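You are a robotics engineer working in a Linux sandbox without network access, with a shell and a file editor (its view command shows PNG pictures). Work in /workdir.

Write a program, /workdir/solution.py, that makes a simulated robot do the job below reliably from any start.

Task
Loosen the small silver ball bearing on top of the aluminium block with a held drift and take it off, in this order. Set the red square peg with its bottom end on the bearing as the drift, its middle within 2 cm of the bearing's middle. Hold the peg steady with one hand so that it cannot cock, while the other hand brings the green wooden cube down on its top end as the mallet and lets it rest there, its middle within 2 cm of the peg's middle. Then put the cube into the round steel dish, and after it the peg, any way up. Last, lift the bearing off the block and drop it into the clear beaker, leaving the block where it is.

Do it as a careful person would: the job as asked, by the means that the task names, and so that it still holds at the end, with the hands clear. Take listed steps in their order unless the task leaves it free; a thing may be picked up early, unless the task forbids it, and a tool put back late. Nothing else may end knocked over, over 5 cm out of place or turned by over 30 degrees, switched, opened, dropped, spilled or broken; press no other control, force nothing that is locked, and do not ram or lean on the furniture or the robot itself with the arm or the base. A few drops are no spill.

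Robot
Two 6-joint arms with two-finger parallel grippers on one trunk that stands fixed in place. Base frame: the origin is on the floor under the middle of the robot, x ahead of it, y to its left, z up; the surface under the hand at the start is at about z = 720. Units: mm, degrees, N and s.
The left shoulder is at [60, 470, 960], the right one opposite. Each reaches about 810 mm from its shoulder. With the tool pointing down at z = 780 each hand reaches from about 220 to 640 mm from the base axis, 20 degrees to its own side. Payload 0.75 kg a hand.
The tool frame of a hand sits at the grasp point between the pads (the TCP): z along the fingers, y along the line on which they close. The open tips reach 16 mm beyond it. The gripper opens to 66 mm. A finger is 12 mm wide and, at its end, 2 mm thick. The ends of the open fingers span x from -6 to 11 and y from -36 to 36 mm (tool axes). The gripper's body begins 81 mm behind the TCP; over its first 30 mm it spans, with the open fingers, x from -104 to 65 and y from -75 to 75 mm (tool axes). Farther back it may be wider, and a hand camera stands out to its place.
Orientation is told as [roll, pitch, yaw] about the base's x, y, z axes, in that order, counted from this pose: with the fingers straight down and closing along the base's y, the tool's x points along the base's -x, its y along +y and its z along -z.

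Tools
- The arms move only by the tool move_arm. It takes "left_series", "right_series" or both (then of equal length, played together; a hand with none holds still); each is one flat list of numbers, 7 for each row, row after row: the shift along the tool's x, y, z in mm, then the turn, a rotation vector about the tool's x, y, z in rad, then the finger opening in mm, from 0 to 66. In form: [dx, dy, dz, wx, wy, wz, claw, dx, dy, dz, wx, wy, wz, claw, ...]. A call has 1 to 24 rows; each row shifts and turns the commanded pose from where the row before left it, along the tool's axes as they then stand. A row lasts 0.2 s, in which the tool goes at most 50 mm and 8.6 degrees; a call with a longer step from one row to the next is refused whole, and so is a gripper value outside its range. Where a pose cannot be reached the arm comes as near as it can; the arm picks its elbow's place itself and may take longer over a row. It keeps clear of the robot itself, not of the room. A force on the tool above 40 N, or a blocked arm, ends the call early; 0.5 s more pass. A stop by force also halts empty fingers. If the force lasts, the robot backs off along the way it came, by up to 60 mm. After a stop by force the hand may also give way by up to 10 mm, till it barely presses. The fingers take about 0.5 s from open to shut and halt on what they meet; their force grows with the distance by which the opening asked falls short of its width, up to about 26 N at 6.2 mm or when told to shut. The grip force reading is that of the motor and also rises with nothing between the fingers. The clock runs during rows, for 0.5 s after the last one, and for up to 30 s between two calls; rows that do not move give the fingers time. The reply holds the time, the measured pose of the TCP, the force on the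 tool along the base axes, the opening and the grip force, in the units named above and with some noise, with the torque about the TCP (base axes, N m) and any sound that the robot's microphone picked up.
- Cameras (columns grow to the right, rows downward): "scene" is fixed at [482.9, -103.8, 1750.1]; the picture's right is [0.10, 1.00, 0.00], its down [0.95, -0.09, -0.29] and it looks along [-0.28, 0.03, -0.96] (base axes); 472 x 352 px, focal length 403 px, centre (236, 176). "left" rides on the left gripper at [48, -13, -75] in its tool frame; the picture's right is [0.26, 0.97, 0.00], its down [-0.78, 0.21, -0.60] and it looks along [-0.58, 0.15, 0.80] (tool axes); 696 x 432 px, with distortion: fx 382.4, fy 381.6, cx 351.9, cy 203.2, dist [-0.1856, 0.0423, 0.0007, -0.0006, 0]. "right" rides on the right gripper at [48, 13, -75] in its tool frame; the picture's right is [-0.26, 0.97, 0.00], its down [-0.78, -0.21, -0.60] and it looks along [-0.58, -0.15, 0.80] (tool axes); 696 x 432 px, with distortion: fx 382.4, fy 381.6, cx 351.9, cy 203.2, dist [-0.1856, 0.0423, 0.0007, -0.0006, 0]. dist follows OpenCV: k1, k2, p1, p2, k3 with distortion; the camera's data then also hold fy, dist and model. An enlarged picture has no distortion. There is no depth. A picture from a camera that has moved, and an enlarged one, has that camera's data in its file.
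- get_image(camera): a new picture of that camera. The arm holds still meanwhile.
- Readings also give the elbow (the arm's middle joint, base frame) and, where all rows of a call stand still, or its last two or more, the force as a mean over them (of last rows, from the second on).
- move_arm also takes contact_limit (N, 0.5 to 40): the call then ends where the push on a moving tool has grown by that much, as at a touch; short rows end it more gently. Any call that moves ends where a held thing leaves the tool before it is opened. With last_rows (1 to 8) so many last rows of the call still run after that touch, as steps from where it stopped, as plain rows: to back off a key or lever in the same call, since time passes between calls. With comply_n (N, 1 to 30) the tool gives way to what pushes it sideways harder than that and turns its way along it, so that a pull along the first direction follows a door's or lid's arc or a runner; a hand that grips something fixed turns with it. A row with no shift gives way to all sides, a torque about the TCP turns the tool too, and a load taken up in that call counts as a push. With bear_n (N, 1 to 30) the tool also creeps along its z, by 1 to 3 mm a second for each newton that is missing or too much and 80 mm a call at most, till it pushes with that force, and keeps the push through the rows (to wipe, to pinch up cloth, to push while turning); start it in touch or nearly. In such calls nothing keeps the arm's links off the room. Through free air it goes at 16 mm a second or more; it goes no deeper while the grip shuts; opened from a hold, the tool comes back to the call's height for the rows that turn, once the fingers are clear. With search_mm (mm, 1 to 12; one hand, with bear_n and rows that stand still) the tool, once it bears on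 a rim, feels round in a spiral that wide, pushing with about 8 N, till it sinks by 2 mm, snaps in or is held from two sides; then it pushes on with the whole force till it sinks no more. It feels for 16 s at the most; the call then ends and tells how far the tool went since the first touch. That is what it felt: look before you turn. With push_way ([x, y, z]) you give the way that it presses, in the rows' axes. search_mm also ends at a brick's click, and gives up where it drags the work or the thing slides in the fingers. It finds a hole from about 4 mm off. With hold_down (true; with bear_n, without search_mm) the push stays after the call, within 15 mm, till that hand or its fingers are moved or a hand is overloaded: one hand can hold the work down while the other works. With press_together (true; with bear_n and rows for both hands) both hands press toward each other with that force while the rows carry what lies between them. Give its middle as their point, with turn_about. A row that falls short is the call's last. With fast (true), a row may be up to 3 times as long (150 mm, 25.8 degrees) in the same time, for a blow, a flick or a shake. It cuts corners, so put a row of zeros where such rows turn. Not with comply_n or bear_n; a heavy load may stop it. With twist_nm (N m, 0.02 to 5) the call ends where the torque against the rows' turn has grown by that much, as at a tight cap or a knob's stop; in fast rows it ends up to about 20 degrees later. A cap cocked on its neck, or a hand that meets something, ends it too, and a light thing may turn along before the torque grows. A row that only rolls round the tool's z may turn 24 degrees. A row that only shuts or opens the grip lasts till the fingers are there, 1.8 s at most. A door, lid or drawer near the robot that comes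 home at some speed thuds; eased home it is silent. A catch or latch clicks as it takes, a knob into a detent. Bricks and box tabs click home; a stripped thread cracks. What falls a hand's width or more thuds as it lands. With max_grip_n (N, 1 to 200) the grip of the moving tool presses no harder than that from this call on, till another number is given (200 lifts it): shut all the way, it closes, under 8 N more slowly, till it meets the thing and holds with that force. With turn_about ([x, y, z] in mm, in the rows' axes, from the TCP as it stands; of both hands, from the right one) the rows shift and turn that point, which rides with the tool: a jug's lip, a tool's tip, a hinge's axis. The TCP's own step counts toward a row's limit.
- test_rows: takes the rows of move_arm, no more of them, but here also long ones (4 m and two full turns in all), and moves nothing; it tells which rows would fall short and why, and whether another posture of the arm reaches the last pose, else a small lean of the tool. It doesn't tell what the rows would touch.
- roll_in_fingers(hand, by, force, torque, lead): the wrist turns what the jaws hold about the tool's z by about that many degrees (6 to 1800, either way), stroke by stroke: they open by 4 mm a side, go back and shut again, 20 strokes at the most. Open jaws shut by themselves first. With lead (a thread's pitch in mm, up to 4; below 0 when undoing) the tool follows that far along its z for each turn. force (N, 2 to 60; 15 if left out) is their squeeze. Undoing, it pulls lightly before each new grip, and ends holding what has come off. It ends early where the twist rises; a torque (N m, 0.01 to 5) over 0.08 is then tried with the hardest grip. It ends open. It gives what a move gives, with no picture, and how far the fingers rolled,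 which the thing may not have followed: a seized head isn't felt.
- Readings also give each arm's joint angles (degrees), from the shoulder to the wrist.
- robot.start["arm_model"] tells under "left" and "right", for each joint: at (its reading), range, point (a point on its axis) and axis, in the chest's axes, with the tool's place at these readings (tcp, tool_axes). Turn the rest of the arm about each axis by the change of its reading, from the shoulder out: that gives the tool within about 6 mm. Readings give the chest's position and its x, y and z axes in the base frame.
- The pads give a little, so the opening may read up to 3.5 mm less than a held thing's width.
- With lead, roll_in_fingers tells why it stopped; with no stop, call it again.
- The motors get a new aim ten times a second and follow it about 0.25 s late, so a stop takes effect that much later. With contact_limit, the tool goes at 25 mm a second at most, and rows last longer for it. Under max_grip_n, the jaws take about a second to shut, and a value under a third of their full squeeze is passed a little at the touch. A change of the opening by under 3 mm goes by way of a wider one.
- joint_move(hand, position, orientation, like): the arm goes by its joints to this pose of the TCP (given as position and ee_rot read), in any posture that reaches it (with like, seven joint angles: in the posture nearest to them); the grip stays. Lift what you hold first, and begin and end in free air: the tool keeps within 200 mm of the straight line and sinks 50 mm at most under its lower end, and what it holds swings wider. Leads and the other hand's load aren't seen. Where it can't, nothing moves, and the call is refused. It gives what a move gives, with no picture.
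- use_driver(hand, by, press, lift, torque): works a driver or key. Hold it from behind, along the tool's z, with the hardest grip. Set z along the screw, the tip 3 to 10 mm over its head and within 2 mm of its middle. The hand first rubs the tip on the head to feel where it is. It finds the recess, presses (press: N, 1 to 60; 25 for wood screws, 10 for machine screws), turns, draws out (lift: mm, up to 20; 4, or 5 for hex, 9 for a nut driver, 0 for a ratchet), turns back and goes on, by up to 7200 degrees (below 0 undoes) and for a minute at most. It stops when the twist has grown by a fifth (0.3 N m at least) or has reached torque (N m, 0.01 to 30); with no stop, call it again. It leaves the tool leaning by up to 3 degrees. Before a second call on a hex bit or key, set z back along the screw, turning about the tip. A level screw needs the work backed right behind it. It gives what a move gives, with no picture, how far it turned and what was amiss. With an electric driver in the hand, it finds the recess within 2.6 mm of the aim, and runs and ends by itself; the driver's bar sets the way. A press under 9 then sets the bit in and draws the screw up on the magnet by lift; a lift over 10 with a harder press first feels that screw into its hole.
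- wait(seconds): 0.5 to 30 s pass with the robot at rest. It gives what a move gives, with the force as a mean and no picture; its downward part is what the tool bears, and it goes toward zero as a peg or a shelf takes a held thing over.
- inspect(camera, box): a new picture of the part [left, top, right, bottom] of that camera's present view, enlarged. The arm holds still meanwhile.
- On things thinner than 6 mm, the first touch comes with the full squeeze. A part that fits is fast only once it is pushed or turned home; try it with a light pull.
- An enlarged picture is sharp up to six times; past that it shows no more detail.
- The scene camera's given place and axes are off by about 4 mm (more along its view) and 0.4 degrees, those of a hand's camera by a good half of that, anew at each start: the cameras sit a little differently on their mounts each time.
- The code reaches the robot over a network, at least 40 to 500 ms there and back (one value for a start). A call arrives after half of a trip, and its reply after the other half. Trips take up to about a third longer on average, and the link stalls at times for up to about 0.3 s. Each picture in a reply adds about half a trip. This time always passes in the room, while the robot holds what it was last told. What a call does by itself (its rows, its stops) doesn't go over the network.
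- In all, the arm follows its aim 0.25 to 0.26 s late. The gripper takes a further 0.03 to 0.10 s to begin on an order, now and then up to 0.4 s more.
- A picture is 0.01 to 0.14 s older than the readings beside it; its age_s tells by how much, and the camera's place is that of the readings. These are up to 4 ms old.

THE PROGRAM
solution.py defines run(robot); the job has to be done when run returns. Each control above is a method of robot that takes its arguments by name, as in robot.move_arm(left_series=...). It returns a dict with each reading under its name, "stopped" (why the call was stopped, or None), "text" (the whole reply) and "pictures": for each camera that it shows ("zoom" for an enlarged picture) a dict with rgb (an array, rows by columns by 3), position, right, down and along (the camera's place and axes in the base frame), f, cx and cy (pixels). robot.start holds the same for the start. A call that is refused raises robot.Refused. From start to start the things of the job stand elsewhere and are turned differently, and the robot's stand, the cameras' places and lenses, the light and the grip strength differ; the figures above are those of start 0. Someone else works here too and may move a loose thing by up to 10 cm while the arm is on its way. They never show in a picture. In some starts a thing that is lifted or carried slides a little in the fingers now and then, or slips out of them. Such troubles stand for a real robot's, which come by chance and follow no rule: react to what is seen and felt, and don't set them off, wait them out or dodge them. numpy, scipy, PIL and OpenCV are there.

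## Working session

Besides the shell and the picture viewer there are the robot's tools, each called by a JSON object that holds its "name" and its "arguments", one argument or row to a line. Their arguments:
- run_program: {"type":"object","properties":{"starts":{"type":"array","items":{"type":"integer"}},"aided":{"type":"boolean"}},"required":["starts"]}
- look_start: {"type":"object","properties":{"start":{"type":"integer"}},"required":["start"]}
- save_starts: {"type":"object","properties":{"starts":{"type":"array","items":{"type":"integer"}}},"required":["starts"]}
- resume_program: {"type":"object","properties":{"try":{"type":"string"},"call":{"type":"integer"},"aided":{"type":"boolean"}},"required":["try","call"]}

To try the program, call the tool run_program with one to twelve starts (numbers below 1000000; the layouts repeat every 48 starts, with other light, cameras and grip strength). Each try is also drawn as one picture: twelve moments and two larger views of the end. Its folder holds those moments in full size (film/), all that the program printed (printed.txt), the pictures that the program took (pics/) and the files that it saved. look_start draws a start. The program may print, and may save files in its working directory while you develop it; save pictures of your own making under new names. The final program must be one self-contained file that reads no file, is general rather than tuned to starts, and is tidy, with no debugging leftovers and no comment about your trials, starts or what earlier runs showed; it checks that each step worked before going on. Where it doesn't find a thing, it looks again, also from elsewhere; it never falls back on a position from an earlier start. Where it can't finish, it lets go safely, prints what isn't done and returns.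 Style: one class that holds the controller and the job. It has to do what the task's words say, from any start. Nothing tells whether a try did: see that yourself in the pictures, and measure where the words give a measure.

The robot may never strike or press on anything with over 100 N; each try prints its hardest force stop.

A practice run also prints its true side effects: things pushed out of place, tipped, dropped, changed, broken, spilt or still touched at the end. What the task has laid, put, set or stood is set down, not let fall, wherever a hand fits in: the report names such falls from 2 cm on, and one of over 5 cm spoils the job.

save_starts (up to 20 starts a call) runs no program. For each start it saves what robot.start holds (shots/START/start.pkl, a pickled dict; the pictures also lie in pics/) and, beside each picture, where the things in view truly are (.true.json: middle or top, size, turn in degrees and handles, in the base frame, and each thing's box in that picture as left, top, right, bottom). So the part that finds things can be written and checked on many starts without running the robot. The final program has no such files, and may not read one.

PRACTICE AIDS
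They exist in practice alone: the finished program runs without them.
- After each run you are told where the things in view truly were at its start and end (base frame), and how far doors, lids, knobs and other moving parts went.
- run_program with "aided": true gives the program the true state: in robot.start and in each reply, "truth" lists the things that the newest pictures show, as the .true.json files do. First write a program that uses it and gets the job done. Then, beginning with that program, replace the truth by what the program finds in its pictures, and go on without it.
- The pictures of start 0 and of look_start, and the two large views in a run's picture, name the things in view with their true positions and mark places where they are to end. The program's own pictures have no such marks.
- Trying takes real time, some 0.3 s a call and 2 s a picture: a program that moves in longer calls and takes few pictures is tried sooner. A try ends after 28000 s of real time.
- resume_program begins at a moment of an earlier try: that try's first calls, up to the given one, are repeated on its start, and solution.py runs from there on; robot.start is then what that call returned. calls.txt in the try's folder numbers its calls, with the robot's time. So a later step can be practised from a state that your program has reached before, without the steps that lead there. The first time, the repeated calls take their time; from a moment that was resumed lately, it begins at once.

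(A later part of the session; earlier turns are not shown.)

```bash
cd /workdir && wc -l job.py && cat mk.sh && cat dev/debug_tail.py && ls runs | tail -20
```

```text
1489 job.py
#!/bin/sh
cd /workdir; cat job.py dev/debug_tail.py $1 > solution.py; python3 -m py_compile solution.py


# ======================================================= development wrapper
import time as _time, pickle as _pickle, traceback as _tb, copy as _copy
np.set_printoptions(precision=1, suppress=True, linewidth=200)
_NAMES={'square peg':'peg','wooden cube':'cube','aluminium block':'block','ball bearing':'bearing','steel parts dish':'dish','lab beaker':'beaker'}
class _Spy:
    def __init__(s,r): s._r=r; s.n=0; s.t=0; s.truth={}; s.start=r.start; s.Refused=r.Refused
    def __getattr__(s,k):
        f=getattr(s._r,k)
        def g(**kw):
            s.n+=1; r=f(**kw); s.t=r.get('time_s',s.t); s.last=r
            if r.get('pictures'): s.truth={_NAMES[t['name']]:t for t in r.get('truth',[]) if t['name'] in _NAMES}
            if r.get('stopped'): print('   STOP',k,r['stopped'],r['text'][:300].replace('\n',' | '))
            return r
        return g
class Debug(Job):
    def __init__(s,robot):
        super().__init__(_Spy(robot)); s.states={}; s.notes=[]; s.canvas=None
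    def p(s,*a): print(f'[{s.robot.n} {s.robot.t:.0f}s]',*a)
    def photograph(s,camera,box=None):
        v=super().photograph(camera,box); v.n=s.robot.n; v.canvas=v.rgb.copy(); s.view=v
        s.states[v.n]=_copy.deepcopy({k:getattr(s,k) for k in('q','width','load','holder','base','mean','cov','opening')}); s.states[v.n]['camera']=camera; s.states[v.n]['truth']=s.robot.truth
        return v
    def match(s,view,name,guesses,spread):
        f=super().match(view,name,guesses,spread); s.fit=f; return f
    def recognise(s,view,name,play=np.zeros(6)):
        s.fit=None; r=super().recognise(view,name,play); f=s.fit
        if r is not None: s.notes.append(f"{name[:4]}{'' if r else '!'}"+(f" {f.quality:.2f}/{f.surprise:.0f}" if f else ''))
        if f and hasattr(view,'canvas'):
            for p in f.edges.pixels: cv2.circle(view.canvas,(int(p[0]*16),int(p[1]*16)),18,(0,255,255) if r else (255,0,255),-1,cv2.LINE_AA,4)
        return r
    def errs(s):
        o=''
        for n,t in s.robot.truth.items():
            if n in s.base and n in('peg','cube','bearing'): o+=f" {n[:2]}{(s.where(n)[:3,3]-t['centre']).round().astype(int)}"+(f"t{t['tilt']}" if t.get('tilt') else '')
        return o
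    def look(s,hand,aim=None):
        s.notes=[]; r=super().look(hand,aim); s.p('look',hand[0],aim or '','|',', '.join(s.notes),'|',s.errs(), ('grip '+str(s.estimate(s.load[hand])[:3,3])+str(Rotation.from_matrix(s.estimate(s.load[hand])[:3,:3]).as_euler('zxy',degrees=True)[2:])) if s.load[hand] else '')
        im=s.view.canvas; cv2.putText(im,f'{s.view.n} {hand[0]} {aim or ""}',(5,425),0,.8,(255,255,0),2); cv2.imwrite(f'look_{s.view.n:03d}.jpg',im[...,::-1]); return r
    def glance(s):
        s.notes=[]
        try: super().glance()
        finally:
            if '!' in ''.join(s.notes): s.p('glance',', '.join(s.notes))
    def find(s,camera,name):
        n=s.robot.n; r=super().find(camera,name); s.p('find',camera,name,r and s.where(name)[:3,3],s.robot.n-n,'pics',f'{s.fit.quality:.2f}' if s.fit else ''); return r
    def reach(s,hand,T,within=1.2):
        n=s.robot.n; super().reach(hand,T,within); d=difference(s.tool(hand),T)
        if s.robot.n-n>2 or abs(d[2])>2: s.p('  reach',s.robot.n-n,d[:3])
    def lower(s,hand,T):
        n=s.robot.n
        try: super().lower(hand,T)
        finally: s.p('  lower',s.robot.n-n,difference(s.tool(hand),T),s.robot.last.get(hand+'_ft_force'))
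    def grasp(s,hand,name,T):
        s.p('GRASP',hand,name,T[:3,3],f'tilt {np.degrees(np.arctan2(-T[2,0],-T[2,2])):.0f} q',s.solve(hand,T).round())
        super().grasp(hand,name,T); s.p('  width',s.width[hand],'force',s.robot.last[hand+'_grasp_force'])
    def put(s,hand,target):
        s.p('PUT',hand,s.load[hand],target); n=s.load[hand]; super().put(hand,target)
        if target in SIZE: s.p('  off',s.where(n)[:3,3]-s.where(target)[:3,3],{k:(t['centre'],t.get('tilt')) for k,t in s.robot.truth.items() if k in(n,target)})
def run(robot):
    j=Debug(robot); t0=_time.process_time()
    try: j.run()
    except Exception: _tb.print_exc(); print(_tb.format_exc())
    print('cpu',round(_time.process_time()-t0),'offsets',j.mean[j.slot['left','joints']],j.mean[j.slot['right','joints']])
    _pickle.dump(j.states,open('states.pkl','wb'))
010_start97
010_start98
010_start99
011_start102
011_start104
011_start106
011_start109
011_start112
011_start115
011_start119
011_start123
011_start127
011_start131
011_start136
011_start141
012_start97
013_start100
013_start97
013_start98
013_start99
```

```bash
cd /workdir && sed -n 1,480p job.py
```

```text
"""Loosen a bearing with a held peg and a cube, then clear all three away.

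Lengths are in mm, angles in degrees, and poses are 4 x 4 matrices. The things
are found by fitting their outlines to the pictures. One Kalman filter takes in
every fit and keeps the poses of the things together with the errors of the
joint readings and of the cameras' mounts. Grasps, goals and routes are chosen
from many candidates, by reach and by clearance.
"""
import itertools
from contextlib import contextmanager
from types import SimpleNamespace

import cv2
import numpy as np
from scipy.spatial.distance import cdist
from scipy.spatial.transform import Rotation

# The things, in the order in which they are best recognised.
SIZE = {
    'cube': np.array([40., 40., 40.]),
    'peg': np.array([24., 24., 75.]),
    'dish': np.array([148., 148., 42.]),
    'block': np.array([62., 50., 46.]),
    'bearing': np.array([22., 22., 7.]),
    'beaker': np.array([71., 71., 95.]),
}
BOXES = ('cube', 'peg', 'block')
APPARENT = {'cube': 0.975, 'peg': 0.987, 'block': 0.992, 'bearing': 0.98}   # size in pictures
WALL = {'dish': (60., 75.), 'beaker': (32., 40.)}   # inner and outer radius
FLOOR = {'dish': 14., 'beaker': 4.}                 # height of the floor inside
TABLE = 720.
UP = np.array([0., 0., 1.])

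# Boxes that the arms keep out of, by their low and high corners.
PLINTH = np.array([[-400., -700., 0.], [180., 700., 830.]])
MONITOR = np.array([[760., -900., 0.], [1200., 900., 1300.]])
TOWER = np.array([[200., 630., 0.], [900., 1000., 1070.]])
DESK_CLUTTER = np.array([[580., -900., 0.], [1200., 900., 760.]])

# The arms and grippers.
HANDS = ('left', 'right')
OTHER = {'left': 'right', 'right': 'left'}
SIDE = {'left': -1, 'right': 1}
UPPER_ARM, UPPER_ARM_BEND, FOREARM, WRIST = 305.94, 11.31, 300., 199.8
JOINT_RANGE = np.array([[-175, -104, 2, -175, -105, -175],
                        [175, 70, 178, 175, 126, 175]])
TOOL_DOWN = np.diag([-1., 1., -1.])
WIDE_OPEN = 66.
PINCH = np.array([3., 0., 13.])     # where the pads bear, in the tool frame
TIP_X, TIP_Z = (-1.7, 7.9), 17.06   # the edge of a fingertip
OPENING = {'cube': (52., 66.), 'peg': (36., 56.), 'bearing': (30., 38.)}    # least and best

# How far the readings of an arm may be off: shifts and turns, or joint by joint.
ARM_ERRORS = {'base': [4, 1.5, 2, 0.1, 0.1, 0.3], 'joints': [0.6, 0.5, 0.5, 1.8, 1.8, 2.8],
              'flex': [1, 1, 1, 0.3, 0.3, 0.3], 'mount': [2, 2, 3.5, 0.35, 0.35, 0.35]}

# Kinds of edge in a picture.
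RED, GREEN, DARK, BRIGHT, PLAIN, CREASE, LINE = range(7)
FAIR_FIT = {'dish': 0.38, 'beaker': 0.42, 'fingers': 0.5, 'bearing': 0.5, **dict.fromkeys(BOXES, 0.5)}
GOOD_FIT = 0.6
STILL = [0.2, 0.2, 0, 0, 0, 0.2]    # how far a thing at rest may stray between two looks


# ------------------------------------------------------------------ geometry

def unit(v):
    return v / np.maximum(np.linalg.norm(v, axis=-1, keepdims=True), 1e-9)


def turn(axis, degrees):
    """Rotation matrices about x, y or z (axis 0, 1 or 2)."""
    a = np.radians(degrees)
    i, j = (axis + 1) % 3, (axis + 2) % 3
    R = np.zeros(np.shape(a) + (3, 3))
    R[..., axis, axis] = 1
    R[..., i, i] = R[..., j, j] = np.cos(a)
    R[..., j, i], R[..., i, j] = np.sin(a), -np.sin(a)
    return R


def pose(p, R=np.eye(3)):
    T = np.zeros(np.broadcast_shapes(np.shape(p)[:-1], R.shape[:-2]) + (4, 4))
    T[..., :3, :3], T[..., :3, 3], T[..., 3, 3] = R, p, 1
    return T


def inverse(T):
    return np.linalg.inv(T)


def apply(T, points):
    return points @ np.swapaxes(T[..., :3, :3], -1, -2) + T[..., None, :3, 3]


def shifted(T, shift):
    return pose(T[..., :3, 3] + shift, T[..., :3, :3])


def nudge(T, v):
    """T shifted by v[:3] and turned about its own origin by v[3:]."""
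    R = Rotation.from_rotvec(v[3:], degrees=True).as_matrix()
    return pose(T[:3, 3] + v[:3], R @ T[:3, :3])


def difference(A, B):
    """The nudge that takes pose B to pose A."""
    R = Rotation.from_matrix(A[..., :3, :3] @ np.swapaxes(B[..., :3, :3], -1, -2))
    return np.concatenate([A[..., :3, 3] - B[..., :3, 3], R.as_rotvec(degrees=True)], -1)


def apart(A, B):
    """The distance and the angle between poses."""
    d = difference(A, B)
    return np.linalg.norm(d[..., :3], axis=-1), np.linalg.norm(d[..., 3:], axis=-1)


def box_distance(points, low, high):
    d = np.maximum(low - points, points - high)
    return np.linalg.norm(np.maximum(d, 0), axis=-1) + np.minimum(d.max(-1), 0)


def shortfall(value, least, good):
    """A cost: 0 from good upwards, 1 at least, infinite below or for NaN."""
    return np.where(value >= least, np.maximum((good - value) / (good - least), 0) ** 2, np.inf)


def half_height(name, R):
    return np.abs(R[..., 2, :]) @ SIZE[name] / 2


def levelled(name, R):
    """The orientation nearest to R in which the thing lies flat."""
    if name == 'peg' and abs(R[2, 2]) < 0.7:
        return turn(2, np.degrees(np.arctan2(R[1, 2], R[0, 2]))) @ turn(1, 90)
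    x = R[:, 1 if abs(R[2, 0]) > 0.7 else 0]
    return turn(2, np.degrees(np.arctan2(x[1], x[0])))


def resting_orientations(name, step):
    """The different ways in which a thing can rest, about step degrees apart."""
    upright = turn(2, np.arange(0, {'cube': 90, 'peg': 90, 'block': 180}.get(name, 1), step))
    if name != 'peg':
        return upright
    return np.concatenate([upright, turn(2, np.arange(0, 180, step)) @ turn(1, 90)])


# ------------------------------------------------------------------ the arms

def shoulder(hand):
    return np.array([60., -470. * SIDE[hand], 960.])


def arm_chain(hand, q):
    """The tool's pose, the elbow and the wrist for joint angles q."""
    s = SIDE[hand]
    waist = turn(2, s * q[..., 0])
    elbow = shoulder(hand) + UPPER_ARM * (waist @ turn(1, q[..., 1] + UPPER_ARM_BEND))[..., 2]
    forearm = waist @ turn(1, q[..., 1] + q[..., 2])
    wrist = elbow + FOREARM * forearm[..., 2]
    R = forearm @ turn(2, s * q[..., 3]) @ turn(1, q[..., 4]) @ turn(2, s * q[..., 5])
    return pose(wrist + WRIST * R[..., 2], R), elbow, wrist


def arm_joints(hand, T):
    """Joint angles for tool poses, elbow up and wrist bent down; NaN out of reach."""
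    s = SIDE[hand]
    x, y, z = np.moveaxis(T[..., :3, 3] - WRIST * T[..., :3, 2] - shoulder(hand), -1, 0)
    cos = (x * x + y * y + z * z - UPPER_ARM ** 2 - FOREARM ** 2) / (2 * UPPER_ARM * FOREARM)
    bend = np.arccos(np.where(np.abs(cos) <= 1, cos, np.nan))
    lean = (np.arctan2(np.hypot(x, y), z)
            - np.arctan2(FOREARM * np.sin(bend), UPPER_ARM + FOREARM * cos))
    waist, lean, bend = np.degrees([np.arctan2(y, x), lean, bend])
    M = np.swapaxes(turn(2, waist) @ turn(1, lean + bend), -1, -2) @ T[..., :3, :3]
    twist, flex, roll = np.degrees([np.arctan2(M[..., 1, 2], M[..., 0, 2]),
                                    np.arccos(np.clip(M[..., 2, 2], -1, 1)),
                                    np.arctan2(M[..., 2, 1], -M[..., 2, 0])])
    return np.stack([s * waist, lean - UPPER_ARM_BEND, bend + UPPER_ARM_BEND,
                     s * twist, flex, s * roll], -1)


def strain(q):
    """The cost of a posture near a joint's end, a stretched elbow or a straight wrist."""
    room = np.minimum(q - JOINT_RANGE[0], JOINT_RANGE[1] - q).min(-1)
    return (shortfall(room, 6, 22) + 2 * shortfall(q[..., 2], 40, 62)
            + 2 * shortfall(q[..., 4], 16, 36) + shortfall(-np.abs(q[..., 3]), -135, -60))


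def joint_lag(hand, q):
    """How far each joint sags under the arm's weight, and its band of friction."""
    tool, elbow, wrist = arm_chain(hand, q)
    outward = turn(2, SIDE[hand] * q[0])[:, 0] / 1000
    upper, fore, tip = np.diff([shoulder(hand), elbow, wrist, tool[:3, 3]], axis=0) @ outward
    sag = np.array([0, 3.85 * upper + 2.6 * fore + 0.4 * tip, 1.15 * fore + 0.4 * tip,
                    0, 0.5 * tip, 0])
    return sag, np.array([0.15, 0.25 + 0.62 * abs(sag[1]), 0.45, 0.2, 0.22, 0.19])


def lookout(hand, y=470):
    """A tool pose high at the hand's own side, its camera facing the middle of the table."""
    return pose([330, -y * SIDE[hand], 1040], turn(2, 70 * SIDE[hand]) @ turn(1, -y / 30) @ TOOL_DOWN)


def backed_off(T):
    """The pose from which a grasp at T is approached."""
    return T @ pose([6, 0, -48])


def finger_spheres(opening):
    """Spheres (x, y, z, radius) that fill the two fingers, in the tool frame."""
    spheres = []
    for back in (2, 6, 11, 17, 24, 33, 43, 55, 68):
        thick = 3 + 0.3 * back
        y = opening / 2 + 0.095 * back + thick / 2
        low, high = TIP_X[0] - 0.35 * back, TIP_X[1] + 0.21 * back
        for x, s in itertools.product(np.linspace(low + thick / 2, high - thick / 2, 3), (-1, 1)):
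            spheres.append([x, s * y, TIP_Z - back, 0.6 * thick])
    return np.array(spheres)


def body_spheres(hand):
    """Spheres that fill the gripper's rail, camera, bracket and wrist."""
    rail = [[x, y, -84, 17] for x in (-8, 15) for y in (-62, -37, -12, 12, 37, 62)]
    camera = [[55, 13 * SIDE[hand], -80, 15], [35, 6 * SIDE[hand], -83, 9]]
    bracket = [[-50, 0, -120, 16], [-75, 0, -117, 28], [-97, 0, -110, 27]]
    wrist = [[-8, 0, -115, 34], [0, 0, -160, 40], [0, 0, -200, 34]]
    return np.array(rail + camera + bracket + wrist, float)


def load_spheres(name, grip):
    """Spheres that line a thing whose pose in the tool frame is grip."""
    spans = [np.linspace(-1, 1, int(size // 16) + 2) * (size / 2 - 3) for size in SIZE[name]]
    centres = apply(grip, np.array(list(itertools.product(*spans))))
    return np.column_stack([centres, np.full(len(centres), 4.)])


# ---------------------------------------------------------- edges in pictures

def ring_outline(radius, z, count, kind):
    out = turn(2, np.arange(count) * 360 / count)
    return out[..., 0] * radius + z * UP, out[..., 1], out[..., 0], np.full(count, kind)


def straight_outline(start, along, steps, normal, kind):
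    n = len(steps)
    return (start + np.outer(steps, along), np.tile(along, (n, 1)),
            np.tile(normal, (n, 1)), np.full(n, kind))


def box_outline(name, eye):
    """The silhouette and the creases of a box with slightly rounded edges."""
    rounding, axes, parts = 1.4, np.eye(3), []
    half = SIZE[name] / 2 - rounding
    for a, s, t in itertools.product(range(3), (-1, 1), (-1, 1)):
        first, second = s * axes[a - 1], t * axes[a - 2]
        middle = half * (first + second)
        sight = unit((eye - middle) * (1 - axes[a]))
        facing = sight @ first, sight @ second
        if min(facing) > 0.2:
            normal, kind = unit(first + second), CREASE
        elif min(facing) <= 0 < max(facing):
            normal = (facing[1] * first - facing[0] * second) * np.sign(facing[1] - facing[0])
            kind = {'peg': RED, 'cube': GREEN, 'block': PLAIN}[name]
        else:
            continue
        steps = np.linspace(-1, 1, max(6, int(half[a] / 2.5))) * (half[a] - 1.5)
        parts.append(straight_outline(middle + rounding * normal, axes[a], steps, normal, kind))
    return parts


def finger_outline(opening):
    """The edges of the fingers that their own hand's camera sees."""
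    parts = []
    for s in (-1, 1):
        far = np.array([TIP_X[0], s * opening / 2, TIP_Z])
        near = np.array([TIP_X[1], s * (opening / 2 + 3), TIP_Z])
        parts += [
            straight_outline(far, [-0.352, s * 0.095, -1], np.linspace(3, 45, 15), [-1, -s, 0], DARK),
            straight_outline(far, [1, 0, 0], np.linspace(1.5, 8, 8), UP, DARK),
            straight_outline(near, [0.211, s * 0.399, -1], np.linspace(3, 33, 12), [1, s, 0], DARK)]
    return parts


def outline(name, eye, opening):
    """Points on the edges seen from eye, with their directions, outward normals and kinds."""
    if name in BOXES:
        parts = box_outline(name, eye)
    elif name == 'bearing':
        parts = [ring_outline(3.9, 3.5, 20, DARK), ring_outline(10.9, 3.3, 24, PLAIN)]
    elif name == 'dish':
        parts = [ring_outline(74, 20, 48, DARK), ring_outline(63.5, -10, 32, BRIGHT)]
    elif name == 'beaker':
        parts = [ring_outline(34.2, 46.5, 48, LINE), ring_outline(26.6, -46, 16, LINE)]
    else:
        parts = finger_outline(opening)
    points, *rest = [np.concatenate(column) for column in zip(*parts)]
    return [points * APPARENT.get(name, 1), *rest]


def project(view, points):
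    """The pixels of points given in the camera's frame."""
    xy = points[..., :2] / np.maximum(points[..., 2:], 1)
    r2 = np.minimum(np.sum(xy ** 2, -1, keepdims=True), 4)
    k1, k2, p1, p2, _ = view.dist
    tangential = np.array([p2, p1])
    xy = xy * (1 + k1 * r2 + k2 * r2 ** 2 + 2 * (xy @ tangential)[..., None]) + r2 * tangential
    return xy * view.focal + view.centre


def in_picture(view, points):
    pixels = project(view, points)
    return (points[..., 2] > 20) & np.all((pixels > 4) & (pixels < view.size - 5), -1)


def slopes(view, blur):
    """Gradients of brightness, blue, red and green, and the curvature of brightness."""
    blur = round(blur * 4) / 4
    if blur not in view.cache:
        rgb = view.rgb.astype(np.float32)
        grey = rgb.mean(2)
        white = np.median(rgb[grey >= np.percentile(grey, 75)], axis=0)
        r, g, b = cv2.split(cv2.GaussianBlur(rgb / np.maximum(white, 110), (0, 0), blur))
        channels = np.dstack([(r + g + b) / 3, 2 * (b - r), r - (g + b) / 2, 1.5 * g - 0.75 * (r + b)])
        gy, gx = np.gradient(2.5 * blur * channels, axis=(0, 1))
        xy, xx = np.gradient(blur * gx[..., 0])
        view.cache[blur] = gx, gy, np.dstack([xx, xy, np.gradient(blur * gy[..., 0], axis=0)])
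    return view.cache[blur]


def edge_strength(gx, gy, curvature, nx, ny, kind):
    """How strongly the picture shows an edge of that kind with the outward normal (nx, ny)."""
    if kind == LINE:
        xx, xy, yy = np.moveaxis(curvature, -1, 0)
        across = nx * nx * xx + 2 * nx * ny * xy + ny * ny * yy
        along = xx + yy - across
    else:
        channels = {RED: [2], GREEN: [3], DARK: [0], BRIGHT: [0]}.get(kind, [0, 1])
        outward = [nx * gx[..., c] + ny * gy[..., c] for c in channels]
        sideways = [ny * gx[..., c] - nx * gy[..., c] for c in channels]
        if kind in (PLAIN, CREASE):
            across, along = np.hypot(*outward), np.hypot(*sideways)
        else:
            across, along = outward[0] * (1 if kind == DARK else -1), sideways[0]
    return np.maximum(across - 0.7 * np.abs(along), 0)


def sweep(view, edges, reach, count):
    """The best scores and shifts, within reach pixels, of an outline laid over the picture."""
    blur = round(float(np.clip(0.8 * edges.scale, 0.75, 3)) * 2) / 2
    total = np.zeros((2 * reach + 1, 2 * reach + 1), np.float32)
    sectors = np.round(np.arctan2(*edges.normals.T[::-1]) * 8 / np.pi).astype(int) % 16
    counted = edges.kinds != CREASE
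    for (x, y), sector, kind in zip(np.round(edges.pixels[counted]).astype(int),
                                    sectors[counted], edges.kinds[counted]):
        key = blur, kind, sector % 8 if kind in (PLAIN, LINE) else sector
        if key not in view.cache:
            nx, ny = turn(2, sector * 22.5)[:2, 0].tolist()
            strength = edge_strength(*slopes(view, blur), nx, ny, kind)
            view.cache[key] = strength / (strength + 0.12)
        top, left = max(y - reach, 0), max(x - reach, 0)
        patch = view.cache[key][top:y + reach + 1, left:x + reach + 1]
        top, left = top - y + reach, left - x + reach
        total[top:top + patch.shape[0], left:left + patch.shape[1]] += patch
    peaks = np.argwhere(total == cv2.dilate(total, np.ones((7, 7), np.uint8)))
    peaks = peaks[np.argsort(-total[tuple(peaks.T)])[:count]]
    return [(total[tuple(p)] / (counted.sum() + 4), p[::-1] - reach) for p in peaks]


def nearest_edges(view, edges, reach):
    """For each outline point, the offset along its normal to an edge, and that edge's clarity."""
    steps = np.arange(-reach, reach + 0.1, 0.5)
    grid = (edges.pixels[:, None] + steps[:, None] * edges.normals[:, None]).astype(np.float32)
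    strength = np.zeros(grid.shape[:2])
    for kind in np.unique(edges.kinds):
        rows = edges.kinds == kind
        blur = np.clip(edges.scale, 0.75, 3) if kind == LINE else 1
        samples = [cv2.remap(image, grid[rows], None, cv2.INTER_LINEAR) for image in slopes(view, blur)]
        strength[rows] = edge_strength(*samples, *edges.normals[rows].T[..., None], kind)
    peak = np.zeros(strength.shape)
    a, b, c = strength[:, :-2], strength[:, 1:-1], strength[:, 2:]
    peak[:, 1:-1] = b * ((b >= a) & (b >= c))
    k = np.clip((peak * np.exp(-0.5 * (steps / reach) ** 2)).argmax(1), 1, len(steps) - 2)
    a, b, c = (strength[np.arange(len(k)), k + i] for i in (-1, 0, 1))
    offsets = steps[k] + np.clip(0.25 * (a - c) / np.minimum(a - 2 * b + c, -1e-6), -0.5, 0.5)
    best = peak[np.arange(len(k)), k]
    return offsets, best ** 2 / (best ** 2 + 0.04 ** 2)


def pixel_motion(view, T, points):
    """How the pixels of a thing's points move as its pose T is nudged: (n, 2, 6)."""
    pixels = project(view, apply(T, points))
    return np.stack([project(view, apply(nudge(T, 0.01 * e), points)) - pixels
                     for e in np.eye(6)], -1) / 0.01


def fit_noise(name, T):
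    """The covariance of what an outline fit gets wrong, for a thing at T from the camera."""
    side, depth, angle = {'fingers': (0.1, 0.002, 0.1), 'dish': (1.2, 0.02, 3), 'beaker': (1., 0.025, 3),
                          'bearing': (0.3, 0.03, 4)}.get(name, (0.3, 0.01, 1.))
    ray = T[:3, 3]
    noise = np.diag([side + 0.0007 * np.linalg.norm(ray)] * 3 + [angle] * 3) ** 2
    noise[:3, :3] += depth ** 2 * np.outer(ray, ray)
    return noise


class Job:
    """The controller of both arms, and the job that it does with them."""

    def __init__(self, robot):
        self.robot = robot
        self.q, self.width = {}, {}
        self.read(robot.start)
        self.command = {}
        self.opening = dict.fromkeys(HANDS, WIDE_OPEN)
        self.trim = {hand: np.zeros((2, 6)) for hand in HANDS}
        self.load = dict.fromkeys(HANDS)    # what each hand carries
        self.holder = None                  # the hand that is steadying the peg
        self.hold = None                    # where it took hold
        self.mallet = None                  # the hand that is to wield the cube
        self.struck = False
        self.last_place = {}
        self.random = np.random.default_rng(0)

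        # The filter keeps six numbers for each key: joint offsets, or a nudge of base[key].
        spreads = {'scene': [5, 5, 6, 0.45, 0.45, 0.45]}
        self.base = {'scene': self.camera_pose(robot.start['pictures']['scene'])}
        for hand in HANDS:
            spreads.update({(hand, part): spread for part, spread in ARM_ERRORS.items()})
            self.base[hand, 'base'] = self.base[hand, 'flex'] = np.eye(4)
            self.base[hand, 'mount'] = (inverse(self.tool_reading(robot.start, hand))
                                        @ self.camera_pose(robot.start['pictures'][hand]))
        spreads.update({name: [0] * 6 for name in SIZE})
        self.slot = {key: slice(6 * i, 6 * i + 6) for i, key in enumerate(spreads)}
        self.mean = np.zeros(6 * len(spreads))
        self.cov = np.diag(np.concatenate(list(spreads.values())) ** 2)

    # -------------------------------------------------------------- readings

    def read(self, reply):
        for hand in HANDS:
            self.q[hand] = np.delete(np.array(reply[hand + '_joint angles'], float), 2)
            self.width[hand] = float(reply[hand + '_gripper_width'])

    @staticmethod
    def tool_reading(reply, hand):
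        R = Rotation.from_euler('xyz', reply[hand + '_ee_rot'], degrees=True).as_matrix()
        return pose(np.array(reply[hand + '_position']), R @ TOOL_DOWN)

    @staticmethod
    def camera_pose(picture):
        axes = np.column_stack([picture['right'], picture['down'], picture['along']])
        return pose(np.array(picture['position']), Rotation.from_matrix(axes).as_matrix())

    # ---------------------------------------------------------------- belief

    def estimate(self, key):
        return nudge(self.base[key], self.mean[self.slot[key]])

    def tool(self, hand, q=None):
        """The true pose of the tool at the joint readings q, by default the present ones."""
        q = (self.q[hand] if q is None else q) + self.mean[self.slot[hand, 'joints']]
        return self.estimate((hand, 'base')) @ arm_chain(hand, q)[0] @ self.estimate((hand, 'flex'))

    def solve(self, hand, T):
        """The joint readings at which the tool truly stands at T."""
        T = inverse(self.estimate((hand, 'base'))) @ T @ inverse(self.estimate((hand, 'flex')))
        return arm_joints(hand, T) - self.mean[self.slot[hand, 'joints']]

    def eye(self, camera):
        if camera == 'scene':
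            return self.estimate('scene')
        return self.tool(camera) @ self.estimate((camera, 'mount'))

    def carrier(self, name):
        return next((hand for hand in HANDS if self.load[hand] == name), None)

    def where(self, name):
        hand = self.carrier(name)
        return self.tool(hand) @ self.estimate(name) if hand else self.estimate(name)

    def standing(self):
```

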